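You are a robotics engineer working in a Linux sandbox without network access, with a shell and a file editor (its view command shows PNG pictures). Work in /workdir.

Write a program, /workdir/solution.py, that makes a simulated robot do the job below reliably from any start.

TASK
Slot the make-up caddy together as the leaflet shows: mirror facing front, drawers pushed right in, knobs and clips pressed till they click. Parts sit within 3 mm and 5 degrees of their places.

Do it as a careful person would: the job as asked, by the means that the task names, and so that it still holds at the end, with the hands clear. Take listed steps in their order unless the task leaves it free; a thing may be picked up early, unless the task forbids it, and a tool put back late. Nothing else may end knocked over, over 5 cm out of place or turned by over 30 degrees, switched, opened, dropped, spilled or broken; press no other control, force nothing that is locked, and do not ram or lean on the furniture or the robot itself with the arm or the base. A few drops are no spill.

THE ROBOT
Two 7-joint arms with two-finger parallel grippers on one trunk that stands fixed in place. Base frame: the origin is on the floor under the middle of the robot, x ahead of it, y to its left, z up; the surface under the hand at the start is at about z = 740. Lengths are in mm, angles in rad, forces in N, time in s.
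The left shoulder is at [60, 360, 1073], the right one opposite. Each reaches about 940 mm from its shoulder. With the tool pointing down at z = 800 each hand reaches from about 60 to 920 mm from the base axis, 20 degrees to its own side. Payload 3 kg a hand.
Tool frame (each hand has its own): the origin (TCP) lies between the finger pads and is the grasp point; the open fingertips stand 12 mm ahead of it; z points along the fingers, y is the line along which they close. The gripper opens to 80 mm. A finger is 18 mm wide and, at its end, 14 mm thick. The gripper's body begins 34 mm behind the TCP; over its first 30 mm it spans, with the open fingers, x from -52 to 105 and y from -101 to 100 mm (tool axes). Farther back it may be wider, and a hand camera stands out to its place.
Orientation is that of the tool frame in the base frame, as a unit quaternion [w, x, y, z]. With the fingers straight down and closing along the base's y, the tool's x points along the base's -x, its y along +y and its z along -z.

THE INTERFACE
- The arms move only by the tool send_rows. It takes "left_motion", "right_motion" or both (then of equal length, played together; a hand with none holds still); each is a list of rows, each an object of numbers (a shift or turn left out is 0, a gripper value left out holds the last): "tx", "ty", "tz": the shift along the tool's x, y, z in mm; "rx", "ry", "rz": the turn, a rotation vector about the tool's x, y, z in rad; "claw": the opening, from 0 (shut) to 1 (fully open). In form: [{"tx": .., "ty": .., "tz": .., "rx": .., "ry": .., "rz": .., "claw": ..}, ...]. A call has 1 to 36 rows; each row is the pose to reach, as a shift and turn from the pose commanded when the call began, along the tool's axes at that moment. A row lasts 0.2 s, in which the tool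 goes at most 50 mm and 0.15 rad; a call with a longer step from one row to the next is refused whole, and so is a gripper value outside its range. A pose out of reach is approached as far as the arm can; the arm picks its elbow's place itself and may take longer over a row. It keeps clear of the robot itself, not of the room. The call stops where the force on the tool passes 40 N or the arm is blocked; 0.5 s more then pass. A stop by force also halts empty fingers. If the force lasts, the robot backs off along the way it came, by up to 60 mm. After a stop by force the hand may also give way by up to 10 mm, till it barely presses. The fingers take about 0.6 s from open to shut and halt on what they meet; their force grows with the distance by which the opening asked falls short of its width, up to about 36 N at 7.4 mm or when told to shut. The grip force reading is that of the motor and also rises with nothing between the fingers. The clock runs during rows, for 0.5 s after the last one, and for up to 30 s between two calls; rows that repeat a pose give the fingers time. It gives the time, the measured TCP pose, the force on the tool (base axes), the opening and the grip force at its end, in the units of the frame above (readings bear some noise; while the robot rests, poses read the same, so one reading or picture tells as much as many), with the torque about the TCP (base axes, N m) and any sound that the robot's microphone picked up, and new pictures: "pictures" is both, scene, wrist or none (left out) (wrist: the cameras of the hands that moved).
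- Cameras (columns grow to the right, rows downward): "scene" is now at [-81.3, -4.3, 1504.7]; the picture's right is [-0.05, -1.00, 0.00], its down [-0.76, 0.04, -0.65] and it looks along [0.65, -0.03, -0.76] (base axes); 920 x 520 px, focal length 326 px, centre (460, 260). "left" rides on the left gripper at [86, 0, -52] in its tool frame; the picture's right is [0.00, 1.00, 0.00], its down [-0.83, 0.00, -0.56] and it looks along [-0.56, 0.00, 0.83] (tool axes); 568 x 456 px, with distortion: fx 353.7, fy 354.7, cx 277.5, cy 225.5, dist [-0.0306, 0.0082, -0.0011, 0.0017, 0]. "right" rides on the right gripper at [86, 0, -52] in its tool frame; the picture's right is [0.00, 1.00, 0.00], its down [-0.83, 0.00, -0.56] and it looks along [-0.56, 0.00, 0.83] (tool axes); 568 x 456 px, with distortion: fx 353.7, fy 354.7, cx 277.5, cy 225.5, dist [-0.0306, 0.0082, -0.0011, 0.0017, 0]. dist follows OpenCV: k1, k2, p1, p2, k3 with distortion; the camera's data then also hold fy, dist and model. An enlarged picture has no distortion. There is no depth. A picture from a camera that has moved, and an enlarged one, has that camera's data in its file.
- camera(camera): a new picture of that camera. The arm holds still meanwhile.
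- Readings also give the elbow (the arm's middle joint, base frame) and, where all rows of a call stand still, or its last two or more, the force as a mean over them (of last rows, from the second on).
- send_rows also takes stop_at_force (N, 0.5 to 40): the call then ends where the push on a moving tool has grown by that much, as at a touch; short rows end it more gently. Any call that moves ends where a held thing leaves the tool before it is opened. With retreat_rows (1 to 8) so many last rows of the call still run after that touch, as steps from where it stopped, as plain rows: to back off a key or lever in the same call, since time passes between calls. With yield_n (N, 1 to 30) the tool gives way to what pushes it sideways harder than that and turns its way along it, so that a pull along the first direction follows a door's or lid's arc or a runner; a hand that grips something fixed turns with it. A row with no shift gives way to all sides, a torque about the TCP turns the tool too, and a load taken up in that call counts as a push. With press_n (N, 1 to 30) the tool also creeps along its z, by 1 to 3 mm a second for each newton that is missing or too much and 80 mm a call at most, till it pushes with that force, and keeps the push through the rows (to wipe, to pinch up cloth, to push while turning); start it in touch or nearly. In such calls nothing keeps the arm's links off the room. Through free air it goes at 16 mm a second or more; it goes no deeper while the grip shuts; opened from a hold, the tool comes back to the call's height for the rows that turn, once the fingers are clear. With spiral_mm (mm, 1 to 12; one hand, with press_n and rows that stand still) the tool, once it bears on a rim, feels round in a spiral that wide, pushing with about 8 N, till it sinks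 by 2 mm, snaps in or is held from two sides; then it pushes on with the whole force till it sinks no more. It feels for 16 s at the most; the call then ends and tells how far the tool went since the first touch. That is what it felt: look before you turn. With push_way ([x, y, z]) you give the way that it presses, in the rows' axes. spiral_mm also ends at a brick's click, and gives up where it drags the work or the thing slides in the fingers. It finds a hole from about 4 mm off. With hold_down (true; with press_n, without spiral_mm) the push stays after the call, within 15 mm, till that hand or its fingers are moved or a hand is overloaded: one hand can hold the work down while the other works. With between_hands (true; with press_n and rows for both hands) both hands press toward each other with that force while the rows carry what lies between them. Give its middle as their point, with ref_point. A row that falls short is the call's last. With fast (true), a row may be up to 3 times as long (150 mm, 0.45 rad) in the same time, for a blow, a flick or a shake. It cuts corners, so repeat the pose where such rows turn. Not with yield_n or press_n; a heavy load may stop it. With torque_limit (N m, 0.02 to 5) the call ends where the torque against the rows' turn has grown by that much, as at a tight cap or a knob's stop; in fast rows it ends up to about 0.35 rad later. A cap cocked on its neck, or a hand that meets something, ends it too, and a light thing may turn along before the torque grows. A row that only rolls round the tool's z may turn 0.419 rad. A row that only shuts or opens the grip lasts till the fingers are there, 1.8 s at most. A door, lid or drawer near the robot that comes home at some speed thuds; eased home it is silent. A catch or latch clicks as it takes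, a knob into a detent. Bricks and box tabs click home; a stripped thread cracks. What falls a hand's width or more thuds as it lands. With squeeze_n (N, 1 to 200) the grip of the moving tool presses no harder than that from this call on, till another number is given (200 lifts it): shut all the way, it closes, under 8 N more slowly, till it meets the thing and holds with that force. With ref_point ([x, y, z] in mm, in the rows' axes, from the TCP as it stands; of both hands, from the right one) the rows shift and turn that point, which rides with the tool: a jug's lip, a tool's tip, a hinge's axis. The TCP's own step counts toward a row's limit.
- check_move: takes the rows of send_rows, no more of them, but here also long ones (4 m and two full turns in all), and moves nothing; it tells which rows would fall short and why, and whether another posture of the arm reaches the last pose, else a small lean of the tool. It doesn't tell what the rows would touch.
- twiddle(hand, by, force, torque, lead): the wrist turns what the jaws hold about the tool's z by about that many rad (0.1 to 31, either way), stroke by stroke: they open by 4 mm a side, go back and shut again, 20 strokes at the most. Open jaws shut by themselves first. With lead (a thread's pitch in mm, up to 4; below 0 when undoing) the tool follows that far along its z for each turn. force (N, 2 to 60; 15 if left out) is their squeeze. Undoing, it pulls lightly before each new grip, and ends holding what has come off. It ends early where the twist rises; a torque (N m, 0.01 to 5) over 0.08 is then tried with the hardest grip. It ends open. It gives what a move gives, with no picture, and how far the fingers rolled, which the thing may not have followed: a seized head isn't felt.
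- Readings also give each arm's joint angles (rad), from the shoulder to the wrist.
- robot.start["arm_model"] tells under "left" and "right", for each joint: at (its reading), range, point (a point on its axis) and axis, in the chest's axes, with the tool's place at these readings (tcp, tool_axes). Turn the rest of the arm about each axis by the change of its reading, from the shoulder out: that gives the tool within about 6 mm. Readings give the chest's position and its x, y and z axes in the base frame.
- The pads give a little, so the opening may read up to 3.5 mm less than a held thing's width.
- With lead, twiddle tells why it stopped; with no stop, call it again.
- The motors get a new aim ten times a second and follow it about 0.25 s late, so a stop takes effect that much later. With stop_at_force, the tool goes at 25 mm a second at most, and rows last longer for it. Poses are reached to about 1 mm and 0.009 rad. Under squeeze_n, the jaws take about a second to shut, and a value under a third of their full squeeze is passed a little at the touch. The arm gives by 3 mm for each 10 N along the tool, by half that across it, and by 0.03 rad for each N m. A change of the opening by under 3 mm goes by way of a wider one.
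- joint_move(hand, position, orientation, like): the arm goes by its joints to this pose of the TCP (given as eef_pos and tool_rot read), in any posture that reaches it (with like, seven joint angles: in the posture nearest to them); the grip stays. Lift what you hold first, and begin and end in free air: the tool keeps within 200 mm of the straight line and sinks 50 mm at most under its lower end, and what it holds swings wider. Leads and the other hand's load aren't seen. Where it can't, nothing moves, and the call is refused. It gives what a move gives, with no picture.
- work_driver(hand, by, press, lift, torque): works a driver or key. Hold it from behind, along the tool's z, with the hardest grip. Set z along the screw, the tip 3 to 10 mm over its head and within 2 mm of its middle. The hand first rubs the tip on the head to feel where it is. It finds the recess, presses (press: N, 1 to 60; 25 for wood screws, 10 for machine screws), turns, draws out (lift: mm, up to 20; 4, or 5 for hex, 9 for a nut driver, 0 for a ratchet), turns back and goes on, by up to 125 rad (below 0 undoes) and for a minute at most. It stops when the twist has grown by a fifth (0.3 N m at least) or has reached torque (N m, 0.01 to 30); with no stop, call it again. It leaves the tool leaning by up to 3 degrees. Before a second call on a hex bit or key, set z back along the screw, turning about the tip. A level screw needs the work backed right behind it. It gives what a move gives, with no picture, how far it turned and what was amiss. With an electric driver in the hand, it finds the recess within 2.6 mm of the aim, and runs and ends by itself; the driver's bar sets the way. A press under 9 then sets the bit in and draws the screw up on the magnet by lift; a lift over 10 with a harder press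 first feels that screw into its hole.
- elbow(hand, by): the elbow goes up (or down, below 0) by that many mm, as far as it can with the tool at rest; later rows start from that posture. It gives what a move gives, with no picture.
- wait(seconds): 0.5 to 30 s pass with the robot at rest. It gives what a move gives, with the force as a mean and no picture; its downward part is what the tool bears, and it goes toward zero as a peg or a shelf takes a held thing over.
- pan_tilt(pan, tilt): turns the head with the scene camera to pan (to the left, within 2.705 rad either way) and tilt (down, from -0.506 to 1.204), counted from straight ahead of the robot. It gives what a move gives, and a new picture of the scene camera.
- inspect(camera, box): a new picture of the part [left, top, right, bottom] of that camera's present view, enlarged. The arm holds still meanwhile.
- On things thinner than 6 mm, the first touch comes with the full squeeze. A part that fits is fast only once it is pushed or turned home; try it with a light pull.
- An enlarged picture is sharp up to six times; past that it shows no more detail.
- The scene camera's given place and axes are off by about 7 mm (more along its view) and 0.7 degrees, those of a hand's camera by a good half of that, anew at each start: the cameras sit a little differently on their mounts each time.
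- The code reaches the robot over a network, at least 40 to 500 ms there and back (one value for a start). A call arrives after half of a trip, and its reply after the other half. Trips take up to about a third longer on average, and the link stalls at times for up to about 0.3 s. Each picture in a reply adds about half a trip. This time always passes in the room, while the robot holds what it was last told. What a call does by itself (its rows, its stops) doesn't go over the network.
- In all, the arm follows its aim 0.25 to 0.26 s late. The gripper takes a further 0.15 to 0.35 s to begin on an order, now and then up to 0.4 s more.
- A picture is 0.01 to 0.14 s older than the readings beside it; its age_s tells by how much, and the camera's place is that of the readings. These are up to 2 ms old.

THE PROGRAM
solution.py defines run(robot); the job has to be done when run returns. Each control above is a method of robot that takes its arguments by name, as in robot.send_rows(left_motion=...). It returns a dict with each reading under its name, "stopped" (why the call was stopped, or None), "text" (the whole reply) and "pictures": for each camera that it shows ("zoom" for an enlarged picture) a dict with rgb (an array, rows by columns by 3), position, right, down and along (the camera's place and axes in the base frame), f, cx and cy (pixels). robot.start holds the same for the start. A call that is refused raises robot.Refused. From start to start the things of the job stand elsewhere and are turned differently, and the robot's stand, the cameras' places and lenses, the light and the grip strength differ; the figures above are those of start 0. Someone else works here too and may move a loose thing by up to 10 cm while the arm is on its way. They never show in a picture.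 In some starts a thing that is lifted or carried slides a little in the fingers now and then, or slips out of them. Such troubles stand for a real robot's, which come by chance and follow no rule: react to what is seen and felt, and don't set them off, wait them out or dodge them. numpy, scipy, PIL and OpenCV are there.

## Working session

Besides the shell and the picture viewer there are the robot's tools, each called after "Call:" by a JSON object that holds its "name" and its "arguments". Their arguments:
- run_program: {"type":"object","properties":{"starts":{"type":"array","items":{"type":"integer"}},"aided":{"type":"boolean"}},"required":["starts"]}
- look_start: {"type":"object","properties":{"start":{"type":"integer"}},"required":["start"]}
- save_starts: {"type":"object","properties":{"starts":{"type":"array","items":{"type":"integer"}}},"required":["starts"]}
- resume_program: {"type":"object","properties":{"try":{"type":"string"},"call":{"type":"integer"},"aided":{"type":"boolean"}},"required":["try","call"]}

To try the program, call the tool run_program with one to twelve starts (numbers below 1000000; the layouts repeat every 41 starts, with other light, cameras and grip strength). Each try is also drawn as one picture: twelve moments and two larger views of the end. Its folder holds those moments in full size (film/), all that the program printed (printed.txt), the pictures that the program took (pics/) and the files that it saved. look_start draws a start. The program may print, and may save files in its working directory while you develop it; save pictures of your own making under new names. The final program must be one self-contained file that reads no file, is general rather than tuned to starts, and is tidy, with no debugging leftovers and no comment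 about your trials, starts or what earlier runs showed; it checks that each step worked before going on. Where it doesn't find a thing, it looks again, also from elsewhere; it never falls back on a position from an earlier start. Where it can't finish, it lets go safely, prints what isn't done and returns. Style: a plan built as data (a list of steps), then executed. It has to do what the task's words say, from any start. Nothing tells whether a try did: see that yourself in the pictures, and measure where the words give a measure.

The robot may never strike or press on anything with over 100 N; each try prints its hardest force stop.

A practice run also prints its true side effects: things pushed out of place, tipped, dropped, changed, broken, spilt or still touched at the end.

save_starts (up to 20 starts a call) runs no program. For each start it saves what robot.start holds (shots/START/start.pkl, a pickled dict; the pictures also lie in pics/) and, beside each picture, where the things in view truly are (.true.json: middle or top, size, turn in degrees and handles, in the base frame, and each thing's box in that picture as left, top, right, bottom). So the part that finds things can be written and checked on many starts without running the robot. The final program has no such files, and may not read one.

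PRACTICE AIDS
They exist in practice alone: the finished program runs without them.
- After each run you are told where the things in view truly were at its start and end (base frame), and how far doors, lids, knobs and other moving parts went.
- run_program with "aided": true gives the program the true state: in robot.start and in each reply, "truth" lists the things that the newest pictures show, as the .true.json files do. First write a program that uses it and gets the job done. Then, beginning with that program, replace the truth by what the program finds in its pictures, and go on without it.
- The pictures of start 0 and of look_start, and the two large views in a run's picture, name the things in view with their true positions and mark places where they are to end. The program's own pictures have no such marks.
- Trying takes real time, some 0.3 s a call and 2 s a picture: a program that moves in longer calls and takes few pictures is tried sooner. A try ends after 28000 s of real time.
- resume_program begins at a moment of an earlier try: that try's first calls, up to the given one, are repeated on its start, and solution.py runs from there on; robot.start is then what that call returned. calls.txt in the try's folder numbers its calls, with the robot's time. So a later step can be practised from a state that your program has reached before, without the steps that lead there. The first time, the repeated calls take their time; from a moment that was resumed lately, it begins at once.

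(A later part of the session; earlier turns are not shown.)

```bash
cd /workdir; cat src/80_set.py src/90_plan.py
```

```text
# ---------------------------------------------------------------------- setting a part in

ON_TABLE = np.array([1.5, 1.5, .4, .05, .05, .6])
IN_PLACE = np.array([.5, .5, .1, .7, .7, .3])


@dataclass
class Job:
    """How one part gets to its place. Offsets are (x, y, z and turns) from home, in the caddy's frame."""
    part: str
    hands: tuple
    home: np.ndarray
    grasps: list
    approach: list          # offsets on the way to the last one, at which the part is lined up
    entry: tuple = ()       # offsets from there on to where it is let go, if that is not home
    mates: tuple = ()       # the parts it has to meet, if not just the base
    way: tuple = (0, 0, -1)
    force: float = 8.
    pushes: tuple = ()      # how the fingertips can push it home
    backstop: tuple = ()    # how the other hand backs the back board meanwhile
    clicks: bool = False
    play: tuple = (0, 0, 0)     # how far from home nothing guides it
    shifts: tuple = ()      # grasps by which it can be shifted within that play

    def pose(self, offset):
        """The part's pose in the caddy's frame at that offset."""
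        return frame(*(self.home[:3, 3] + offset[:3]), *offset[3:]) @ frame(*-self.home[:3, 3]) @ self.home

    @property
    def last(self):
        return self.entry[-1] if self.entry else (0, 0, 0)

    def path(self, caddy):
        """The part's poses on its way into the caddy."""
        return [caddy @ self.pose(offset) for offset in (*self.approach, *self.entry, self.last)]


def see_caddy(bench, views):
    """Fits the caddy to the views."""
    base = bench['base']
    base.pose = levelled(base.pose, bench.racks[2, 3] + 12)
    if track(bench.riders(base), ON_TABLE, (6, 6, 1, 1, 1, 6), views, bench.scene) < .5:
        raise Trouble('the caddy is not where it was')


def distrust_grasp(hand):
    """From now on the hand's grasp does not count as one of the job's, so the part is gripped anew."""
    hand.grasp = replace(hand.grasp, pose=inv(hand.load.local))


def sight(bench, hand, job, views):
    """Fits the held part and the caddy to the views. Returns the frame that the part has to be brought to."""
    part, base = hand.load, bench['base']
    mates = [bench[name] for name in job.mates]
    see_caddy(bench, views)
    square_up(hand)
    if track([part], in_hand_spread(part), (4, 1, 4, 1, 4, 1), views, bench.scene, hand.pose) < .45:
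        raise Trouble(f'the {part.name} is not seen in the hand')
    if part.shape.mark is not None and way_round(part, views, bench.scene) < -.5:
        part.local = part.local @ part.shape.flip
        distrust_grasp(hand)
        raise Trouble(f'the {part.name} is held the wrong way round')
    refine([Guess([part], in_hand_spread(part) / 2, hand.pose),
            Guess([b for b in bench.riders(base) if b not in mates], ON_TABLE / 2)]
           + [Guess([mate], IN_PLACE, base.pose @ frame(*bench.jobs[mate.name].home[:3, 3])) for mate in mates],
           views, bench.scene)
    offsets = []
    for mate in mates:
        nearest = mate.shape.skin[part.shape.nearness(place(inv(part.pose) @ mate.pose, mate.shape.skin), 200).argmin()]
        offsets.append(place(mate.pose, nearest) - place(base.pose @ bench.jobs[mate.name].home, nearest))
    return shifted(base.pose, np.mean(offsets, 0)) if mates else base.pose


def post_observer(bench, hand, points, poses):
    """Brings the other hand's camera to where it sees the points across this hand's line of sight, while this
    hand is at the first of the poses. It stays out of the way of all the poses."""
    joints = hand.arm.follow(np.array([[hand.pose, *poses]]), hand.joints[None])[0][0, 1:]
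    stages = [hand.bodies(pose, posture) for pose, posture in zip(poses, joints)]
    middle = points.mean(0)
    own = unit((poses[0] @ hand.camera.mount)[:3, 3] - middle)

    def across(eye):
        return np.linalg.norm(np.cross(unit(eye - middle), own)) + .3 * abs(unit(eye - middle) @ poses[0][:3, 1])

    pose = bench.vantage(hand.other, points, slopes=(22, 35, 48), distances=(290, 380),
                         avoid=sum(stages, hand.bodies()), screens=stages[0], merit=across)
    if pose is None:
        raise Trouble('there is no place to watch from')
    if gap(pose, hand.other.pose)[0] > 5:
        bench.travel(hand.other, pose)
    hand.other.spread(FULL_OPENING)


def both_views(bench, hand, part):
    """Pictures of the part and the caddy by both hands, and a close one of a small part."""
    points = padded(np.vstack([part.points, bench['base'].points]), 8)
    views = [hand.picture(points), hand.other.picture(points)]
    if part.shape.size < 50:
        views.append(hand.other.picture(padded(part.points, 45)))
    return views


def reach_for(bench, hand, part, touching, way, later):
    """Brings the shut fingers to 12 mm short of the part. Returns the pose, in its frame, at which they touch it."""
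    touch = best_grasp(bench, hand, part, touching, [part.pose, later])[1]
    if not touch:
        raise NoWay(f'there is no room to push on the {part.name}')
    pose = part.pose @ touch.pose
    pose = shifted(pose, -way * ((FINGER.skin * [1, 0, 1] - [0, 0, TIP]) @ (way @ pose[:3, :3])).max())
    start = shifted(pose, -12 * way)
    bench.travel(hand, backed(start, 40))
    hand.spread(0)
    hand.line(start, pace=10)
    return inv(part.pose) @ pose


def draw_back(hand, way):
    hand.line(shifted(hand.pose, -10 * way), pace=4)
    hand.line(backed(hand.aimed, 60))


def feed(hand, goal, way, beyond, force):
    """Takes a part along its way to the goal, aiming so far beyond it. Where it rubs, the hand goes on from
    where the part has led it."""
    for _ in range(5):
        before = hand.pose
        ran = hand.line(shifted(goal, beyond * way), pace=2, stop_at_force=force)
        missing = (goal - hand.pose)[:3, 3] @ way
        if ran or missing < 2 or (hand.pose - before)[:3, 3] @ way < 2:
            return
        goal = shifted(hand.pose, missing * way)


def press_till_click(hand, way):
    """Presses harder, and rocks the part a little, until a click is heard. Tells whether it was."""
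    give = .15 + .15 * (way @ hand.pose[:3, 2]) ** 2        # mm for each N
    pressed, pivot = shifted(hand.pose, 24 * give * way), frame(*place(hand.load.local, hand.load.shape.middle))
    for angle in (0, 2.5, -2.5, 5, -5):
        if hand.load.clicked or not hand.line(pressed @ pivot @ frame(ry=angle) @ inv(pivot), pace=1.5):
            break
    return hand.load.clicked


def enter(bench, hand, job, tool, way):
    """Takes the lined-up part in. Tells whether it got there; if not, it is drawn out again."""
    beyond = 0 if any(job.last) else job.force * (.5 if job.backstop else .3)
    passed = [hand.aimed]
    for pose in map(tool, job.entry[:-1]):
        if not any(hand.line(pose, pace=2, stop_at_force=force) for force in (job.force, 3)):
            break
        passed.append(pose)
    else:
        feed(hand, tool(job.last), way, beyond, job.force)
    missing = (tool(job.last) - hand.pose)[:3, 3]
    arrived = np.linalg.norm(missing - way * min(missing @ way, 0)) < 3
    if job.clicks:
        arrived = hand.load.clicked or arrived and (press_till_click(hand, way) or bool(job.pushes))
    if arrived:
        hand.ease()
    else:
        hand.line(*passed[::-1], pace=4)
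    return arrived


def set_in(bench, hand, job):
    """Brings the held part to where it is let go."""
    part, base, back_board = hand.load, bench['base'], bench['back board']
    target, lined_up = base.pose, job.approach[-1]

    def tool(offset):
        return target @ job.pose(offset) @ inv(part.local)

    bench.travel(hand, tool(job.approach[0]))
    watched = np.vstack([place(target @ job.pose(offset), thinned(part.shape.skin, count))
                         for offset, count in ((lined_up, 200), (job.last, 100))])
    for attempt in range(3):
        post_observer(bench, hand, watched, [tool(lined_up), tool(job.last), backed(tool(job.last), 70)])
        if not attempt and len(job.approach) > 1:
            target = sight(bench, hand, job, both_views(bench, hand, part))
            hand.line(*map(tool, job.approach), pace=5, stop_at_force=6)
        target = sight(bench, hand, job, both_views(bench, hand, part))
        way = target[:3, :3] @ job.way
        if job.backstop:
            touch = reach_for(bench, hand.other, back_board, job.backstop, -way, back_board.pose)
            hand.other.line(shifted(back_board.pose @ touch, -3 * way), pace=1, stop_at_force=2)
        hand.trim(tool(lined_up))
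        arrived = enter(bench, hand, job, tool, way)
        if job.backstop:
            draw_back(hand.other, -way)
        if arrived:
            if job.backstop:
                base.pose = shifted(base.pose, way * ((hand.pose - tool(job.last))[:3, 3] @ way))
            return
    hand.line(*map(tool, job.approach[::-1]), pace=5, stop_at_force=6)
    distrust_grasp(hand)
    raise Trouble(f'the {part.name} does not go in')


def push_home(bench, hand, job):
    """Pushes a part the rest of its way with the fingertips."""
    part, caddy = bench[job.part], bench['base'].pose
    way = caddy[:3, :3] @ job.way
    home = shifted(part.pose, way * ((caddy @ job.home - part.pose)[:3, 3] @ way))
    touch = reach_for(bench, hand, part, job.pushes, way, home)
    hand.working_on = part
    hand.line(shifted(home @ touch, (2 + .3 * job.force * abs(way[2])) * way), pace=2, stop_at_force=job.force)
    part.pose = home
    draw_back(hand, way)
    hand.spread(FULL_OPENING)


def shift_home(bench, hand, job):
    """Lifts a part that stands free a little, and puts it down on its place."""
    part, base = bench[job.part], bench['base']
    grip(bench, hand, part, job.shifts, [part.pose])
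    goal = base.pose @ job.home @ inv(part.local)
    hand.line(raised(hand.aimed, 3), raised(goal, 3), pace=2)
    hand.trim(raised(goal, 3))
    hand.line(goal, pace=1, stop_at_force=4)
    let_go(hand, base)
    hand.spread(FULL_OPENING)


def misplacement(bench, part, views):
    """How far (mm, degrees) the views show a part in the caddy to be from its home."""
    job, base = bench.jobs[part.name], bench['base']
    if part.seated and not any(job.play):
        part.local = job.home
    spread = np.r_[.5 + 2 * np.abs(job.way) + job.play, .7, .7, .7]
    anchor = frame(*part.middle) @ frame(rz=heading(base.pose))
    support = track([part], spread, (5, 5, 2, 4, 4, 4), views, bench.scene, anchor)
    middle = frame(*part.shape.middle)
    return gap(job.home @ middle, part.local @ middle) if support > .5 else (np.inf, np.inf)


def check(bench, hand, job):
    """Makes sure that a part sits in its place, and helps it there if it is short of it."""
    part = bench[job.part]
    for tolerance in (2, 2, 2.4, 2.8):
        with hand.reserved():
            post_observer(bench, hand, part.points, [hand.pose])
        views = both_views(bench, hand, part)
        see_caddy(bench, views)
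        distance, angle = misplacement(bench, part, views)
        if (part.clicked and distance < 4) if job.clicks else (distance < tolerance and angle < 4):
            print(f'{part.name}: {distance:.1f} mm and {angle:.1f} degrees from its place')
            part.local, part.seated = part.local if any(job.play) else job.home, True
            return
        if np.isinf(distance):
            break
        with suppress(NoWay):
            (shift_home if job.shifts else push_home)(bench, hand, job)
    if part.seated and part.shape not in FITTINGS:
        part.local = job.home
        raise Lasting(f'the {part.name} no longer sits right')
    part.lose()
    raise Trouble(f'the {part.name} does not sit right')


def adopt(bench, job, within):
    """Counts a loose part to the caddy if it is no farther than that from its home, on its way in."""
    part, home = bench[job.part], bench['base'].pose @ job.home
    shape, way = part.shape, bench['base'].pose[:3, :3] @ job.way
    short = np.clip((place(home, shape.middle) - part.middle) @ way, 0, within)
    seen = inv(shifted(home, -short * way)) @ part.pose
    marked = shape.mark is None or shape is CUP or np.linalg.norm((place(seen, shape.mark[:, :3]) - shape.mark[:, :3]).mean(0)) < 5
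    if shape.nearness(place(seen, shape.skin), 5).max() < 3 and marked:
        part.parent, part.pose = bench['base'], shifted(home, -short * way)


def mount(bench, job):
    """Fetches a part, sets it in and checks it. Called again, it goes on from how things stand."""
    part, base = bench[job.part], bench['base']
    if not part.parent and (not job.clicks or part.clicked):
        adopt(bench, job, 2)
    if not part.parent and job.pushes and not job.clicks and np.isinf(merit(bench, job)[0]):
        adopt(bench, job, 50)
    if part.parent is base:
        hand = getattr(bench, job.hands[0])
        bench.look(hand, part.points)
    else:
        hand = fetch(bench, job)
        with hand.reserved():
            set_in(bench, hand, job)
            let_go(hand, base)
            hand.spread(FULL_OPENING)
    check(bench, hand, job)


def look_over(bench):
    """Looks at the finished caddy from several sides, and sees to every part that is not in its place."""
    views = bench.look_round(np.vstack([body.points for body in bench.riders(bench['base'])]), 10, 340)
    if len(views) < 2:
        raise Trouble('there is no place to look from')
    see_caddy(bench, views)
    doubtful = []
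    for job in bench.jobs.values():
        part = bench[job.part]
        before = part.local
        distance, angle = misplacement(bench, part, views)
        part.local = before
        built_in = np.isinf(distance) and part.seated and part.shape not in FITTINGS
        if part.parent is not bench['base'] or (distance > 2.5 or angle > 4) and not built_in:
            doubtful.append(job)
    for job in doubtful:
        mount(bench, job)


# ---------------------------------------------------------------------- the plan

LEFT, RIGHT = ('left',), ('right',)
SIDES = {'right': 1, 'left': -1}
POST_WALLS, SIDE_WALLS = ('right post wall', 'left post wall'), ('right side wall', 'left side wall')
POST_GRASPS = grips([(20, 0, 150)], (0, 10, -10))
TILTS, LEANS = (0, 15, -15, 30, -30, 45, -45), (0, 3, -3)


def post_wall_job(side):
    return Job(f'{side} post wall', LEFT, frame(48.5 * SIDES[side], rz=90), POST_GRASPS,
               [(0, 0, 110), (0, 0, 12)], pushes=touches([(20, 0, 160.5)], (0,), yaw=90))


def side_wall_job(side):
    return Job(f'{side} side wall', LEFT, frame(113.5 * SIDES[side], rz=90),
               grips([(38, 0, 75), (47, 0, 75)], (30, 20)),
               [(0, 0, 110), (0, 0, 12)], pushes=touches([(40, 0, 84)], (30, 20)))


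def back_board_job():
    return Job('back board', RIGHT, frame(y=47),
               grips([(x, 0, 82) for x in (0, 12, -12, 70, -70)], TILTS, turns=(0, 180), leans=LEANS)
               + grips([(x, 0, 86.5) for x in (0, 70, -70)], (0,), turns=(0, 180), leans=LEANS, cost=3.5),
               [(0, 0, 180), (0, 0, 93)], mates=POST_WALLS + SIDE_WALLS, force=12,
               pushes=touches([(12, 0, 84), (-12, 0, 84)], (0,)))


def pocket_front_job(side):
    out = SIDES[side]
    return Job(f'{side} pocket front', LEFT, frame(87.5 * out, -46, rz=90 - 90 * out), grips([(10.5, 0, 48)], (0,)),
               [(3 * out, 0, 110), (3 * out, 0, 55)], [(.3 * out, 0, 55), (0, 0, 4.5)],
               pushes=touches([(11, 0, 44)], (0,)))


def divider_job(side):
    out = SIDES[side]
    return Job(f'{side} divider', LEFT, frame(87.5 * out, rz=90 - 90 * out), grips([(1.5, 0, 64)], (20,)),
               [(3 * out, 0, 175), (3 * out, 0, 73)], [(.3 * out, 0, 73), (0, 0, 0)],
               pushes=touches([(0, 0, 64)], (20,)))


def shelf_job():
    return Job('shelf', RIGHT, frame(0, -3.3, 44),
               grips([(-20.5, -34.75, z) for z in (8, 13.5)], (3,), 25.5, turns=(0, 180)), [(0, -42, 78, 0, 20)],
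               [(0, -42, 24, 0, 20), (0, -42, 20), (0, -42, .7), (0, -36, .7)], POST_WALLS, (0, 1, 0), 8,
               touches([(0, -47.5, 2.5)], (-60, -50), yaw=90))


def window_board_job():
    return Job('window board', RIGHT, frame(0, -7, 89), grips([(0, -39.9, z) for z in (9, 13.5)], (0, 10, -10), 21.75),
               [(0, 0, 100, 0, 20), (0, 0, 31, 0, 20), (0, 0, 28), (0, 0, 11)], mates=POST_WALLS,
               pushes=touches([(0, -39.9, 5)], (0,)))


def drawer_job(which, floor, headroom):
    lift = headroom / 2
    return Job(f'{which} drawer', RIGHT, frame(0, -5.5, floor),
               grips([(x, -27, 33) for x in (43.25, -43.25)], (-30, -20, -38), 3.5, yaw=90),
               [(0, -125, 30), (0, -114, lift)], [(0, -42, lift)], POST_WALLS, (0, 1, 0), 8,
               touches([(x, -50, 24) for x in (0, 27, -27)], (-50, -40, -60), yaw=90))


def knob_job(which, floor):
    level = floor + 18.5
    return Job(f'{which} knob', RIGHT, frame(0, -55.5, level, rx=90),
               KNOB_GRASPS,
               [(0, -40, 0), (0, -14, 0)], mates=(f'{which} drawer',), way=(0, 1, 0), force=20,
               backstop=touches([(0, 2.5, level)], (50, 40, 60), yaw=90), clicks=True)


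def mirror_job():
    return Job('mirror', LEFT, frame(0, 20, 112),
               grips([(0, 0, 73)], TILTS, 6, leans=LEANS) + grips([(0, 0, 77.5)], TILTS, 6, leans=LEANS, cost=3.5),
               [(0, 0, 70), (0, 0, 28)], mates=POST_WALLS, pushes=touches([(0, 0, 74)], (0,)))


def clip_job(side):
    return Job(f'{side} clip', RIGHT + LEFT, frame(48.5 * SIDES[side], 20, 151.8, rz=90),
               CLIP_GRASPS,
               [(0, 0, 50), (0, 0, 16)], mates=(f'{side} post wall',), force=20,
               pushes=touches([(0, -4 * SIDES[side], 12.5)], (0,), yaw=90), clicks=True)


def cup_job():
    return Job('cup', LEFT, frame(-81, 23.5), grips([(-7, 0, 100.5)], (-25, -35, -17), 38, turns=(0, 180)),
               [(-5, 0, 180), (-3.5, .5, 97)], [(-3.5, .5, 55), (0, 0, 20), (0, 0, 0)], force=5, play=(2, 1, 0),
               shifts=grips([(-7, 0, 100.5), (-12, 0, 102), (-17, 0, 103)], (-25, -35, -17), 38, turns=(0, 180)))


PLAN = [
    ('find the parts', survey),
    ('right post wall', mount, post_wall_job('right')),
    ('clear the site', clear_site, False),
    ('turn the base to the hands', turn_caddy, 'right post wall', POST_GRASPS),
    ('left post wall', mount, post_wall_job('left')),
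    ('clear round the caddy', clear_site, True),
    ('right side wall', mount, side_wall_job('right')),
    ('left side wall', mount, side_wall_job('left')),
    ('back board', mount, back_board_job()),
    ('right pocket front', mount, pocket_front_job('right')),
    ('left pocket front', mount, pocket_front_job('left')),
    ('right divider', mount, divider_job('right')),
    ('left divider', mount, divider_job('left')),
    ('clear round the caddy again', clear_site, True),
    ('shelf', mount, shelf_job()),
    ('window board', mount, window_board_job()),
    ('lower drawer', mount, drawer_job('lower', 0, 1.8)),
    ('upper drawer', mount, drawer_job('upper', 49, 3)),
    ('lower knob', mount, knob_job('lower', 0)),
    ('upper knob', mount, knob_job('upper', 49)),
    ('mirror', mount, mirror_job()),
    ('right clip', mount, clip_job('right')),
    ('left clip', mount, clip_job('left')),
    ('cup', mount, cup_job()),
    ('look it over', look_over),
]
JOBS = [step[2] for step in PLAN if step[1] is mount]
PATIENCE = 14       # troubles that one step may run into


def back_off(bench, hand):
    """Draws a hand back from whatever it is at, if there is room behind it, and brings its elbow up."""
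    poses = np.array([hand.pose, backed(hand.pose, 30)])
    (joints,), (awkward,) = hand.arm.follow(poses[None], hand.joints[None])
    here, there = hand.clearance(poses, joints, bench.obstacles(hand), 10)
    if there > here - 2 and np.isfinite(awkward[1]):
        hand.line(poses[1], pace=5, stop_at_force=8)
    if abs(hand.joints[2]) > .7:
        hand.call('elbow', hand=hand.name, by=100)


def regroup(bench, label):
    """Gets the hands clear after a trouble, and looks where the caddy and any lost things are."""
    for hand in bench.hands:
        if not bench.parked(hand):
            back_off(bench, hand)
    for hand in bench.hands:
        bench.park(hand)
    if label == PLAN[0][0]:
        return
    base = bench['base']
    view = base.known and bench.look_with_either(base.points, distances=(320,))
    if not view or track(bench.riders(base), ON_TABLE, (6, 6, 1, 1, 1, 6), [view], bench.scene) < .5:
        bench.locate([base], (base.pose if base.known else base.last_seen)[:3, 3])
    for body in bench.things.values():
        if body.local is None:
            bench.locate([body], body.last_seen[:3, 3])
            if body.name != label:
                adopt(bench, bench.jobs[body.name], 2)
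            for other in loose_things(bench):
                if other is not body and np.linalg.norm(other.middle - body.middle) < body.shape.size / 2 + 80:
                    view = bench.look_with_either(other.points)
                    if view and not recheck(bench, other, [view]):
                        bench.locate([other], other.middle)
    for hand in bench.hands:
        if hand.load and hand.load.name != label:
            lay_down(bench, hand)


def persist(bench, label, action, *arguments):
    """Carries out one step of the plan, starting it anew after a trouble. Tells whether it is done."""
    patience = PATIENCE
    while patience > 0:
        try:
            if patience < PATIENCE:
                regroup(bench, label)
            action(bench, *arguments)
            return True
        except Exception as trouble:
            print(f'{label}: {trouble}.')
            patience -= 5 if isinstance(trouble, Lasting) else 1
    return False


def lower(_, hand):
    """Leaves the load on whatever is under it."""
    hand.line(raised(hand.pose, TABLE_LEVEL - hand.pose[2, 3]), pace=4, stop_at_force=4)
    let_go(hand, None)


def withdraw(bench):
    """Lays down whatever a hand still holds, and takes the hands out of the way."""
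    for hand, step in itertools.product(bench.hands, (lay_down, lower, Bench.park)):
        try:
            if hand.load or step is Bench.park:
                step(bench, hand)
        except Exception as trouble:
            print(f'{hand.name} hand: {trouble}.')


def run(robot):
    bench = Bench(robot, JOBS)
    for index, step in enumerate(PLAN):
        if not persist(bench, *step):
            print('Not done: ' + '; '.join(label for label, *_ in PLAN[index:]) + '.')
            break
    else:
        print('The caddy is assembled.')
    withdraw(bench)
```

```bash
cd /workdir; cat src/30_vision.py; cat dev/wrap.py
```

```text
# ---------------------------------------------------------------------- seeing

# log(red / green) and log(blue / green) of each material
TINTS = {'white': (.04, .03), 'table': (.13, -.32), 'pink': (.40, .06), 'purple': (.16, .34),
         'teal': (-.55, -.10), 'brown': (.40, -.52), 'brass': (.22, -.75)}
DIRECTIONS = 8
VIEW_PLAY = (.25, .25, .25, .04, .04, .04)


class View:
    """An undistorted picture with its camera's pose (x right, y down, z ahead)."""

    def __init__(self, picture, pose, screens=(), cast=(0, 0)):
        self.pose, self.screens = pose, screens
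        self.focal, self.centre = picture['f'], np.array([picture['cx'], picture['cy']])
        self.rgb = picture['rgb']
        self.image = cv2.GaussianBlur(self.rgb.astype(np.float32), (0, 0), .9)
        self.size = np.array(self.image.shape[1::-1])
        logs = np.log(self.image + 2)
        self.tint = logs[..., [0, 2]] - logs[..., [1]] - np.float32(cast)
        self.material = np.argmin([((self.tint - np.float32(t)) ** 2).sum(-1) for t in TINTS.values()], 0)
        self.edge_maps = {}

    def project(self, points):
        """Pixels and depths of points in the room."""
        local = place(inv(self.pose), points)
        depth = np.maximum(local[..., 2], 1.)
        return local[..., :2] / depth[..., None] * self.focal + self.centre, depth

    def holds(self, pixels, border=4):
        return ((pixels >= border) & (pixels < self.size - border)).all(-1)

    def look_up(self, image, pixels, *layer):
        cell = np.clip(pixels + .5, 0, self.size - 1).astype(int)
        return image[(*layer, cell[..., 1], cell[..., 0])]

    def on_level(self, pixels, z):
        """Where the rays through the pixels meet the level z."""
        flat = (np.asarray(pixels, float) - self.centre) / self.focal
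        rays = np.concatenate([flat, np.ones_like(flat[..., :1])], -1) @ self.pose[:3, :3].T
        return self.pose[:3, 3] + rays * (z - self.pose[2, 3]) / np.minimum(rays[..., 2:], -1e-3)

    def mask(self, colour):
        glint = (self.image[..., :2].min(-1) > 235) & (colour == 'brass')
        return (self.material == list(TINTS).index(colour)) & (self.image.max(-1) > 22) | glint

    def edge_map(self, colour):
        """For each direction, how many pixels it is to the next such edge beside that colour."""
        if colour not in self.edge_maps:
            logs = np.log(self.image + 25)
            dx, dy = (np.int16(cv2.Sobel(logs, cv2.CV_32F, *d) * 250) for d in ((1, 0), (0, 1)))
            edges = (cv2.Canny(dx, dy, 22, 45, L2gradient=True) > 0) & (
                cv2.dilate(np.uint8(self.mask(colour)), np.ones((7, 7))) > 0)
            dx, dy = np.float32(dx), np.float32(dy)
            across = np.arctan2(2 * (dx * dy).sum(-1), (dx * dx - dy * dy).sum(-1)) / (2 * np.pi) * DIRECTIONS
            off = [abs((across - k + DIRECTIONS / 2) % DIRECTIONS - DIRECTIONS / 2) for k in range(DIRECTIONS)]
            self.edge_maps[colour] = np.stack([
                cv2.distanceTransform(np.uint8(~(edges & (o < 1))), cv2.DIST_L2, 3) for o in off])
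        return self.edge_maps[colour]

    def across(self, points, directions):
        """Pixels, depths, and the normals in the picture, of edge samples."""
        pixels, depth = self.project(points)
        along = unit(self.project(points + directions * .1)[0] - pixels)
        return pixels, depth, along[:, ::-1] * [-1, 1]

    def nearest_edge(self, pixels, normals, reach):
        """How far along its normal each pixel's likeliest edge is, and how clear it is (0 to 1)."""
        steps = np.arange(-np.ceil(reach) - 1.5, np.ceil(reach) + 1.6, .5)
        profile = 0
        for aside in (-1.5, 0, 1.5):
            at = np.float32((pixels + aside * normals[:, ::-1] * [1, -1])[:, None] + steps[:, None] * normals[:, None])
            profile = profile + cv2.remap(self.image, at, None, cv2.INTER_CUBIC, borderMode=cv2.BORDER_REPLICATE) / 3
        slope = np.linalg.norm(profile[:, 2:] - profile[:, :-2], axis=2)
        slope /= .02 * profile.mean((1, 2))[:, None] + 1.2
        before, here, after, steps = slope[:, :-2], slope[:, 1:-1], slope[:, 2:], steps[2:-2]
        clear = here ** 2 / (here ** 2 + 1) * ((here >= before) & (here >= after) & (here > .5))
        best = (np.arange(len(pixels)), (clear * here ** .25 * np.exp(-(steps / reach) ** 2)).argmax(1))
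        bend = np.minimum(before[best] - 2 * here[best] + after[best], -1e-6)
        return steps[best[1]] + .25 * np.clip((before[best] - after[best]) / bend, -2, 2), clear[best]

    def unhidden(self, points, scene):
        seen = self.holds(self.project(points)[0])
        return seen & ~hidden_from(self.pose[:3, 3], points, [*scene, *self.screens], seen)

    def edges_of(self, bodies, scene):
        """Places and directions of the bodies' edges that the picture should show."""
        found = []
        for body in bodies:
            table, pose = body.shape.edges, body.pose
            sight = unit(place(inv(pose), self.pose[:3, 3]) - table[:, :3])
            least, most = np.sort([(table[:, k:k + 3] * sight).sum(1) for k in (6, 9)], 0)
            shown = np.where(table[:, 12] > 0, most > .18, (most > 0) & (least <= 0))
            shown &= ((least > 0) | (table[:, 13] == 0)) & (abs((table[:, 3:6] * sight).sum(1)) < .95)
            found.append(np.c_[place(pose, table[shown, :3]), table[shown, 3:6] @ pose[:3, :3].T])
        found = np.vstack(found)
        found = found[self.unhidden(found[:, :3], scene)]
        return found[:, :3], found[:, 3:]

    def skin_of(self, bodies, scene):
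        """Points on the bodies that the picture should show, and the number of each one's material."""
        points = [body.points for body in bodies]
        kinds = np.repeat([list(TINTS).index(body.shape.colour) for body in bodies], [len(p) for p in points])
        seen = self.unhidden(np.vstack(points), scene)
        return np.vstack(points)[seen], kinds[seen]


def hidden_from(eye, points, bodies, asked=True):
    hidden = np.zeros(len(points), bool)
    for body in bodies:
        rest, back = np.flatnonzero(asked & ~hidden), inv(body.pose)
        if len(rest):
            hidden[rest] = body.shape.screening(place(back, points[rest]), place(back, eye)) > 0
    return hidden


class Guess:
    """Bodies that move as one with the first, and how far off (mm, degrees) they may be along an anchor's axes."""

    def __init__(self, bodies, spread, anchor=None):
        self.bodies, self.spread = bodies, np.array(spread, float)
        self.anchor = frame(*bodies[0].middle) if anchor is None else anchor
        self.first = [body.pose for body in bodies]
        self.step, self.support, self.seen = np.zeros(6), 0., 0

    def motion(self, step):
        return self.anchor @ twist(step) @ inv(self.anchor)

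    def settle_at(self, step):
        self.step = step
        for body, pose in zip(self.bodies, self.first):
            body.pose = self.motion(step) @ pose


def search(guess, views, scene, tries=600, rounds=6):
    """Moves a guess to where edges and colours match best within its spread, and returns that match."""
    clues = []
    for view in views:
        points, directions = (thinned(part, 220) for part in view.edges_of(guess.bodies, scene))
        if len(points) > 5:
            normals = view.across(points, directions)[2]
            kinds = np.round(np.arctan2(normals[:, 1], normals[:, 0]) / np.pi * DIRECTIONS).astype(int) % DIRECTIONS
            skin, materials = (thinned(part, 80) for part in view.skin_of(guess.bodies, scene))
            maps = [view.edge_map(colour) for colour in {body.shape.colour for body in guess.bodies}]
            clues.append((view, points, kinds, np.bincount(kinds)[kinds] ** -.5, np.min(maps, 0), skin, materials))
    if not clues:
        return 0.

    def match(steps, tolerance):
        motions, total = guess.motion(steps) @ inv(guess.motion(guess.step)), 0
        for view, points, kinds, weights, edge_map, skin, materials in clues:
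            pixels, depth = view.project(place(motions, points))
            off = view.look_up(edge_map, pixels, kinds) / np.maximum(tolerance * view.focal / depth, 1.2)
            total = total + np.where(view.holds(pixels), 1 / (1 + off ** 2), .3) @ weights / weights.sum()
            if len(skin):
                total += .4 * (view.look_up(view.material, view.project(place(motions, skin))[0]) == materials).mean(1)
        return total / len(clues) - .004 * ((steps / guess.spread) ** 2).sum(1)

    dice = np.random.default_rng(0)
    best, spread = guess.step[None], guess.spread
    tolerance = max(.35 * spread[:3].max(), .6)
    for _ in range(rounds):
        steps = np.vstack([best, best[dice.integers(len(best), size=tries)] + dice.normal(size=(tries, 6)) * spread])
        scores = match(steps, tolerance)
        best = steps[np.argsort(-scores)[:tries // 30]]
        spread, tolerance = spread * .55, max(tolerance * .6, .4)
    guess.settle_at(best[0])
    return scores.max()


def refine(guesses, views, scene):
    """Fits the guesses to the edges in all views at once; each view may be a little off as well."""
    spreads = np.array([guess.spread for guess in guesses] + [VIEW_PLAY] * len(views))
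    state = np.array([guess.step for guess in guesses] + [np.zeros(6)] * len(views))
    first = [view.pose for view in views]

    def pull(gradient, points, pose):
        turn = np.cross(points - pose[:3, 3], gradient) * np.radians(1)
        return np.c_[gradient @ pose[:3, :3], turn @ pose[:3, :3]]

    for reach in (4, 3, 2, 1.5):
        rows = []
        for (v, view), (g, guess) in itertools.product(enumerate(views), enumerate(guesses)):
            points, directions = view.edges_of(guess.bodies, scene)
            if not len(points):
                continue
            pixels, depth, normals = view.across(points, directions)
            offset, clear = view.nearest_edge(pixels, normals, reach)
            slant = ((pixels - view.centre) * normals).sum(1)
            gradient = np.c_[normals * view.focal, -slant] @ view.pose[:3, :3].T / depth[:, None]
            jacobian = np.zeros((len(points), *state.shape))
            jacobian[:, g] = pull(gradient, points, guess.anchor @ frame(*guess.step[:3]))
            jacobian[:, len(guesses) + v] = -pull(gradient, points, view.pose)
            noise = np.hypot(.4, .15 * view.focal / depth)
            rows.append((jacobian.reshape(len(points), -1) / noise[:, None], offset / noise, clear,
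                         np.full(len(points), g)))
        if not rows:
            break
        jacobian, offset, clear, owner = (np.concatenate(part) for part in zip(*rows))
        change, prior = np.zeros(state.size), spreads.ravel() ** -2.
        for slack in (reach, reach / 2, 1, 1):
            weight = .5 * clear / (1 + ((offset - jacobian @ change) / max(slack, 1)) ** 2)
            change = np.linalg.solve((jacobian.T * weight) @ jacobian + np.diag(prior),
                                     jacobian.T @ (weight * offset) - prior * state.ravel())
        state += change.reshape(state.shape)
        agrees = (clear > .3) & (abs(offset - jacobian @ change) < 2)
        for g, guess in enumerate(guesses):
            guess.settle_at(state[g])
            guess.seen = int((owner == g).sum())
            guess.support = agrees[owner == g].sum() / max(guess.seen, 8)
        for view, pose, step in zip(views, first, state[len(guesses):]):
            view.pose = pose @ twist(step)
    for view, pose in zip(views, first):
        view.pose = pose


def fit(guesses, views, scene):
    for guess in guesses:
        search(guess, views, scene)
    refine(guesses, views, scene)
    return min(guess.support for guess in guesses)


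def track(bodies, spread, widening, views, scene, anchor=None):
    """Fits bodies right where they should be, or farther off if they clearly suit the pictures better there."""
    fits = []
    for factor, bonus in ((None, .12), (1, .08), (widening, 0)):
        guess = Guess(bodies, spread * (1 if factor is None else np.array(factor)), anchor)
        (refine if factor is None else fit)([guess], views, scene)
        fits.append((guess.support + bonus, guess, guess.step))
        guess.settle_at(np.zeros(6))
        if guess.support > .78:
            break
    _, guess, step = max(fits, key=lambda result: result[0])
    guess.settle_at(step)
    return guess.support


def colour_match(view, bodies, poses):
    """How well the picture's colours suit the bodies, with the first of them at each of the poses."""
    points = thinned(place(inv(bodies[0].pose), np.vstack([body.points for body in bodies])), 240)
    kinds = thinned(np.concatenate([[list(TINTS).index(b.shape.colour)] * len(b.points) for b in bodies]), 240)
    scores = []
    for some in np.array_split(poses, len(poses) // 2000 + 1):
        pixels = view.project(place(some, points))[0]
        scores.append(((view.look_up(view.material, pixels) == kinds) & view.holds(pixels, 0)).mean(1))
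    return np.concatenate(scores)


def mark_contrast(view, body, scene):
    """How much the picture changes across the edges at which the body's mark should be; None if they don't show."""
    mark = body.shape.mark
    inward = np.cross(mark[:, 6:9], mark[:, 3:6])
    points = place(body.pose, mark[:, None, :3] + np.linspace(-1, 3, 9)[:, None] * inward[:, None])
    shown = view.unhidden(points[:, 0], scene)
    if shown.mean() < .6 or unit(view.pose[:3, 3] - points[0, 0]) @ body.pose[:3, :3] @ mark[0, 6:9] < .3:
        return None
    profiles = np.log(view.look_up(view.image, view.project(points[shown])[0]) + 10)
    return np.percentile(np.ptp(profiles, axis=1).max(1), 60)


def way_round(body, views, scene):
    """How much the views speak for the body's pose and against the flipped one; a face in a view counts up to 1."""
    local, score = body.local, 0.
    for sign, body.local in ((-1, local @ body.shape.flip), (1, local)):
        contrasts = [mark_contrast(view, body, scene) for view in views]
        score += sign * sum(min(c / body.shape.contrast - 1, 1) for c in contrasts if c is not None)
    return score


def pixels_to(mask):
    return cv2.distanceTransform(np.uint8(~mask), cv2.DIST_L2, 3)


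class Clue:
    """What a view tells of where a thing of some colour is, given the things that are known.
    Pixels of that colour which no known thing explains are called fresh."""

    def __init__(self, view, colour, known, level):
        self.view, self.level, eye = view, level, view.pose[:3, 3]
        grid = np.stack(np.meshgrid(*[np.arange(1, size + 1, 3) for size in view.size]), -1)
        far = view.on_level(grid.reshape(-1, 2), level)
        before, alike = np.zeros(len(far)), np.zeros(len(far), np.uint8)
        for body in [*known, *view.screens]:
            found = body.shape.screening(place(inv(body.pose), far), place(inv(body.pose), eye))
            alike[found > before] = body.shape.colour in (colour, None)
            before = np.maximum(before, found)
< truncated lines 290-381 >
...ape(-1, 4, 4), max(tolerance * shrink, tolerance / 5)).reshape(-1, 24)
        order = np.argsort(-scores.max(1))[:max(int(.8 * len(poses)), 40)]
        poses, freedom = children[order, scores.argmax(1)[order]], freedom[order]

    finds, tried = [], []
    hints = [] if hint is None else [(hint, tumbled)]
    for pose, free in [*hints, *zip(poses @ centred, freedom)]:
        if len(tried) == 10 or any(np.array_equal(free, kind) and np.all(np.less(gap(pose, other), (tolerance, 15)))
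                                   for other, kind in tried):
            continue
        tried.append((pose, free))
        body.pose = pose
        guess = Guess(group, np.repeat([tolerance / 3, 2.5], 3) * np.maximum(free, .02 if len(views) > 1 else .15))
        search(guess, views, others + group, tries=240, rounds=4)
        refine([guess], views, others + group)
        shown, coloured, fresh, explained = np.sum([clue.tally(body) for clue in clues], 0)
        sunk = max(-room_for(shape.skin, body.pose[None], others, 1)[0], level - body.points[:, 2].min())
        quality = (guess.support * min(coloured / max(shown, .3) + .1, 1) * min((explained + .03) / (fresh + .03) + .1, 1)
                   - free[2] * (.07 + .03 * max(sunk - 1.5, 0)))
        finds.append((quality * (guess.support * guess.seen) ** .4, quality, body.pose))
    body.local = before
    return max(finds, key=lambda find: find[0])[1:]


# ===== development wrapper =====
import os, pickle, time, traceback, copy, base64, zlib, sys
np.set_printoptions(precision=2, suppress=True, linewidth=170)
class Dev:
    n = 0; calls = 0; clock = 0.; truth = {}; f = None; quiet = 0; bench = None; t0 = time.time(); keep = True; gave_up = 0
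def log(*a):
    if Dev.f is None: Dev.f = open('log.txt', 'w')
    print(*a, file=Dev.f, flush=True)
def say(*a): log(*a); print(*a)
def overlay(view, bodies, scene):
    im = np.clip(view.rgb[..., ::-1] * 1.2, 0, 255).astype(np.uint8); k = 1.5
    im = cv2.resize(im, None, fx=k, fy=k, interpolation=cv2.INTER_CUBIC)
    P, D = view.edges_of(bodies, scene) if bodies else ([], [])
    if len(P):
        px, d, n = view.across(P, D); off, cl = view.nearest_edge(px, n, 1.5)
        ok = (cl > .3) & (abs(off) < 2.5 * np.hypot(.4, .15 * view.focal / d))
        for p, o in zip(px, ok): cv2.circle(im, tuple(np.int32(((p + .5) * k - .5) * 16)), 14, (0, 255, 0) if o else (0, 0, 255), -1, cv2.LINE_AA, 4)
    return np.ascontiguousarray(im[::-1, ::-1]) if view.pose[2, 1] > 0 else im
SHAPES = {id(v): k for k, v in list(globals().items()) if isinstance(v, Shape)}
SHAPES.update({id(r[1]): f'RACKS[{i}][1]' for i, r in enumerate(RACKS)})
def pack(b): return (b.name, SHAPES.get(id(b.shape)) or ((b.shape.solids[0].centres, b.shape.solids[0].radii) if isinstance(b.shape.solids[0], Balls) else None), b.pose)
def packview(v): return dict(png=cv2.imencode('.webp', v.rgb, [cv2.IMWRITE_WEBP_QUALITY, 97])[1], f=v.focal, c=v.centre, pose=v.pose, screens=[pack(b) for b in v.screens], cast=v.cast)
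_init = View.__init__
def _vinit(self, picture, pose, screens=(), cast=(0, 0)): _init(self, picture, pose, screens, cast); self.cast = cast
View.__init__ = _vinit
_fit, _seek = fit, seek
def fit(guesses, views, scene):
    Dev.n += 1; tag = f'f{Dev.n:03d}'
    pickle.dump(dict(views=[packview(v) for v in views], scene=[pack(b) for b in scene], guesses=[([pack(b) for b in g.bodies], g.spread, g.anchor) for g in guesses]), open(tag + '.pkl', 'wb'))
    t = time.time(); r = _fit(guesses, views, scene)
    log(f'  {tag} {time.time() - t:.1f}s', *[f'| {g.bodies[0].name} {g.step} sup {g.support:.2f} n {g.seen}' for g in guesses])
    ims = [overlay(v, sum((g.bodies for g in guesses), []), scene) for v in views]
    cv2.imwrite(tag + '.jpg', np.hstack([cv2.resize(i, (i.shape[1] * 684 // i.shape[0], 684)) for i in ims]), [1, 88])
    return r
_track = track
def track(bodies, spread, widening, views, scene, anchor=None):
    global fit
    Dev.n += 1; tag = f'f{Dev.n:03d}'; P0 = bodies[0].pose; M0 = bodies[0].middle
    pickle.dump(dict(views=[packview(v) for v in views], scene=[pack(b) for b in scene], guesses=[([pack(b) for b in bodies], spread, anchor)]), open(tag + '.pkl', 'wb'))
    t = time.time(); logged, fit = fit, _fit
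    try: r = _track(bodies, spread, widening, views, scene, anchor)
    finally: fit = logged
    A = frame(*M0) if anchor is None else anchor
    log(f'  {tag} {time.time() - t:.1f}s track {bodies[0].name} {untwist(inv(A) @ bodies[0].pose @ inv(P0) @ A)} sup {r:.2f}')
    ims = [overlay(v, bodies, scene) for v in views]
    cv2.imwrite(tag + '.jpg', np.hstack([cv2.resize(i, (i.shape[1] * 684 // i.shape[0], 684)) for i in ims]), [1, 88])
    return r
def seek(group, views, others, spot, radius, inside, hint=None):
    Dev.n += 1; tag = f'f{Dev.n:03d}'
    pickle.dump(dict(views=[packview(v) for v in views], scene=[pack(b) for b in others], find=(group[0].name, SHAPES[id(group[0].shape)]), riders=[(b.name, SHAPES[id(b.shape)], b.local) for b in group[1:]], spot=spot, radius=radius, hint=hint, racks=Dev.bench.racks), open(tag + '.pkl', 'wb'))
    t = time.time(); q, pose = _seek(group, views, others, spot, radius, inside, hint)
    log(f'  {tag} {time.time() - t:.1f}s seek {group[0].name} views {len(views)} r {radius:.0f} q {q:.2f}', None if pose is None else untwist(pose))
    b = [] if pose is None else [Body('x', group[0].shape, pose)]
    ims = [overlay(v, b, b + others) for v in views]
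    cv2.imwrite(tag + '.jpg', np.hstack([cv2.resize(i, (i.shape[1] * 684 // i.shape[0], 684)) for i in ims]), [1, 88])
    return q, pose
_mc = mark_contrast
def mark_contrast(view, body, scene):
    r = _mc(view, body, scene)
    if r is not None: log(f'  mark {body.name} {r:.2f}', untwist(body.pose))
    return r
_meeting = meeting
def meeting(bench, giver, grasps, later):
    t = time.time(); Dev.quiet += 1
    try: r = _meeting(bench, giver, grasps, later)
    finally: Dev.quiet -= 1
    log(f'  meeting {time.time() - t:.1f}s {len(grasps)} grasps', r and (untwist(r[0]), untwist(r[1].pose))); return r
def logged(name, quiet=False):
    f = globals()[name]
    def g(*a, **k):
        t = time.time(); log(f'  > {name}', *[getattr(x, 'name', None) or getattr(x, 'part', '') for x in a[1:] if not isinstance(x, np.ndarray)]); r = f(*a, **k); log(f'  < {name} {time.time() - t:.0f}s', getattr(r, 'name', r)); return r
    globals()[name] = g
for _n in ('hand_over', 'pick_up', 'set_aside', 'lay_down', 'shift_home', 'push_home', 'make_room', 'drag', 'free_up'): logged(_n)
_regroup = regroup
def regroup(bench, label):
    log('  > regroup')
    try: _regroup(bench, label)
    except Exception as e: log('TROUBLE in regroup', e if isinstance(e, Trouble) else traceback.format_exc()); raise
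    log('  < regroup')
class Tap:
    def __init__(s, robot): s._r = robot; s.start = robot.start; s.Refused = robot.Refused
    def __getattr__(s, name):
        def call(**kw):
            try: r = getattr(s._r, name)(**kw); Dev.calls += 1
            except s.Refused as e: log('REFUSED', name, kw.get('hand'), np.array(kw.get('position', 0)), np.array(kw.get('like', 0)), str(e)[:200]); raise
            tr = r.get('truth'); tr = tr.get('things') if isinstance(tr, dict) else tr
            if tr: Dev.truth = tr
            if 'clock' in r: Dev.clock = r['clock']
            h = kw.get('hand') or ('left' if 'left_motion' in kw else 'right' if 'right_motion' in kw else None)
            if h:
                rows = kw.get(h + '_motion') or [{}]; opt = {k: v for k, v in kw.items() if not k.endswith('_motion') and k not in ('hand', 'position', 'orientation', 'like')}
                last = np.array([rows[-1].get(k, 0) for k in ('tx', 'ty', 'tz')])
                extra = [l for l in r['text'].split('\n') if (':' not in l[:22] or 'ound' in l) and 'joints allow' not in l and l != r['stopped']] + [f'{k}={v}' for k, v in r.items() if not k.startswith(('left', 'right', 'chest', 'head')) and not k.startswith('stop') and k not in ('clock', 'text', 'pictures', 'truth')]
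                log(f'#{Dev.calls} {Dev.clock:.1f} {h[0]} {name[:5]} n{len(rows)} {last.round(1)}', rows[-1].get('claw', ''), opt or '', '->', np.array(r[h + '_eef_pos']), 'F', np.array(r[h + '_wrist_force']), 'T', np.array(r[h + '_torque']), 'w', r[h + '_grip_width'], ('STOP ' + r['stopped'].replace('the force on the tool changed by as much as was asked', 'force').split('; the commanded')[0]) if r['stopped'] else '', ' '.join(extra)[:300])
            return r
        return call
_line, _jump = Hand.line, Hand.jump
def watch(h, q, q0):
    b = Dev.bench; dev = abs(q - h.joints).max()
    wall = h.clearance(h.pose[None], h.joints[None], b.surroundings[1:2], 60)[0] if b.surroundings else 99
    if dev > Dev.dev or wall < 8: log(f'   posture {h.name[0]} dev {dev:.2f} wall {wall:.0f} from', q0, 'want', q, 'got', h.joints)
def line(h, *poses, **k):
    if due(h):
        _line(h, h.aimed @ twist(untwist(inv(h.aimed) @ poses[0]) * Dev.dice.random())); drop(h)
    q0, p0 = h.joints, h.pose; r = _line(h, *poses, **k)
    q = h.arm.follow(np.array([[p0, *between(p0, h.pose, 25)]]), q0[None])[0][0, -1]; watch(h, q, q0); return r
def jump(h, pose, q):
    if due(h):
        q = h.joints + (q - h.joints) * Dev.dice.random(); _jump(h, h.arm.forward(q[None])[0][0], q); drop(h)
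    q0 = h.joints
    try: _jump(h, pose, q)
    finally: watch(h, q, q0)
Hand.line, Hand.jump, Dev.dev = line, jump, .2
_binit = Bench.__init__
def _bench(self, robot, jobs): _binit(self, robot, jobs); Dev.bench = self
Bench.__init__ = _bench
_ls = least_squares
def least_squares(*a, **k):
    r = _ls(*a, **k); log('  ls', r.x, 'rms', np.std(r.fun[:-18]) * .4); return r
def state_of(b):
    par = lambda p: None if p is None else p.name
    return dict(things=[(n, SHAPES[id(t.shape)], t.local, par(t.parent)) for n, t in b.things.items()], racks=b.racks, calls=Dev.calls,
                cams={c.name: (c.mount, c.cast, c.focal, c.centre, c.size) for c in (b.left.camera, b.right.camera, b.head)},
                loads={h.name: h.load and h.load.name for h in (b.left, b.right)}, arms={h.name: h.arm.__dict__ for h in (b.left, b.right)})
def restore(b, st):
    hands = {'left': b.left, 'right': b.right}
    b.things = {n: Body(n, eval(s), l) for n, s, l, p in st['things']}
    for n, s, l, p in st['things']: b[n].parent = hands.get(p) or b.things.get(p); b[n].seated = b[n].clicked = p == 'base'
    set_racks(b, st['racks'])
    b.head = Camera.__new__(Camera); b.head.name, b.head.robot = 'scene', b.robot
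    for c in (b.left.camera, b.right.camera, b.head): c.mount, c.cast, c.focal, c.centre, c.size = st['cams'][c.name]
    for n, h in hands.items(): h.load = b.things.get(st['loads'][n])
    Dev.calls = st['calls']
_rate = best_grasp
def best_grasp(bench, hand, part, *a):
    t = time.time(); m, g = _rate(bench, hand, part, *a)
    if not Dev.quiet and sys._getframe(1).f_code.co_name != 'moves': log(f'  grasp {time.time() - t:.1f}s {m:.1f}', hand.name, part.name, g and f'{g.pose[:3, 3]} z {g.pose[:3, 2]} x {g.pose[:3, 0]} turn {g.turn} lean {g.lean}')
    return m, g
_mis = misplacement
def misplacement(bench, part, views):
    H = bench.jobs[part.name].home; r = _mis(bench, part, views); log('  PLACED', part.name, untwist(frame(*-H[:3, 3]) @ part.local @ inv(H) @ frame(*H[:3, 3])), np.array(r)); return r
_sight = sight
def sight(bench, hand, job, views):
    r = _sight(bench, hand, job, views); log('  sight: mates off', untwist(inv(bench['base'].pose) @ r)[:3], 'in hand', untwist(hand.load.local @ hand.grasp.pose)); return r
DROPS = {}      # part name -> number of the carrying move in which the fingers open
NDROPS = 0; DROPPABLE = ()
def plan_drops(start):
    dice = Dev.dice = np.random.default_rng(int(abs(sum(start['left_eef_pos']) * 1000 + sum(start['right_eef_pos']) * 77)) + NDROPS)
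    for name in dice.choice(DROPPABLE, NDROPS, replace=False) if NDROPS else (): DROPS[str(name)] = int(dice.integers(1, 6))
    if DROPS: say('drops planned', DROPS)
def due(h):
    if h.load and h.load.name in DROPS and Dev.label == h.load.name and Dev.carrying:
        DROPS[h.load.name] -= 1
        return DROPS[h.load.name] <= 0
def drop(h):
    part = h.load; DROPS.pop(part.name); say('DEV DROP', part.name, 'from', part.middle.round())
    h.spread(FULL_OPENING); h.call('wait', seconds=1); h.load = None; part.lose()
    raise Trouble('dev drop')
_set_in, _post = set_in, post_observer
def set_in(bench, hand, job):
    Dev.carrying = True
    try: return _set_in(bench, hand, job)
    finally: Dev.carrying = False
def post_observer(bench, hand, *a):
    if hand.load and hand.load.name in DROPS: drop(hand)
    return _post(bench, hand, *a)
Dev.carrying, Dev.label = False, None
KEEP_GOING = True
_persist = persist
def persist(bench, label, action, *a):
    ok = _persist(bench, label, action, *a)
    if not ok and KEEP_GOING and label != 'find the parts':
        say('GAVE UP', label); Dev.gave_up += 1
        for b in bench.things.values():
            if b.local is None: b.local = frame(2000, 0, 0)
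        withdraw(bench)
        return Dev.gave_up < 3 and 'wall' not in label and 'turn' not in label
    return ok
RESUME = None; STOP = None; HOOK = None
_run = run
def run(robot):
    if RESUME:
        st = pickle.loads(zlib.decompress(base64.b64decode(RESUME))); start = dict(robot.start)
        start.update(arm_model=st['arm_model'], pictures={h: dict(position=[0, 0, 0], along=[0, 0, 1], down=[0, 1, 0], f=1, cx=0, cy=0, rgb=np.zeros((2, 2, 3))) for h in ('left', 'right')})
        if 'left_eef_pos' not in start: start.update({k: v for k, v in robot.wait(seconds=.5).items() if k != 'pictures'})
        tap = Tap(robot); tap.start = start
    else: tap = Tap(robot)
    plan_drops(tap.start)
    def wrapped(k, label, action):
        def go(bench, *a):
            if RESUME and k == FIRST and not bench.things: restore(bench, st)
            if k and not os.path.exists(f'state{k:02d}.pkl'):
                pickle.dump(dict(state_of(bench), k=k, arm_model=tap.start['arm_model']), open(f'state{k:02d}.pkl', 'wb'))
            Dev.label = label; log(f'== step {k} {label} calls {Dev.calls} clock {Dev.clock:.0f} real {time.time() - Dev.t0:.0f}')
            try: return action(bench, *a)
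            except Exception as e:
                log('TROUBLE', e if isinstance(e, Trouble) else traceback.format_exc())
                raise
        return go
    PLAN[:] = [(s[0], wrapped(k, s[0], s[1]), *s[2:]) for k, s in enumerate(PLAN)][FIRST if RESUME else 0:STOP]
    if HOOK: PLAN.append(('hook', wrapped(STOP or 99, 'hook', HOOK)))
    try: _run(tap)
    except Exception: say(traceback.format_exc())
    log(f'end clock {Dev.clock:.0f} real {time.time() - Dev.t0:.0f} calls {Dev.calls} rss {__import__("resource").getrusage(0).ru_maxrss // 1024} cpu {time.process_time():.0f}')
    b = Dev.bench
    for t in b.scene: log(t.name, getattr(t.parent, 'name', None), untwist(t.local))
```

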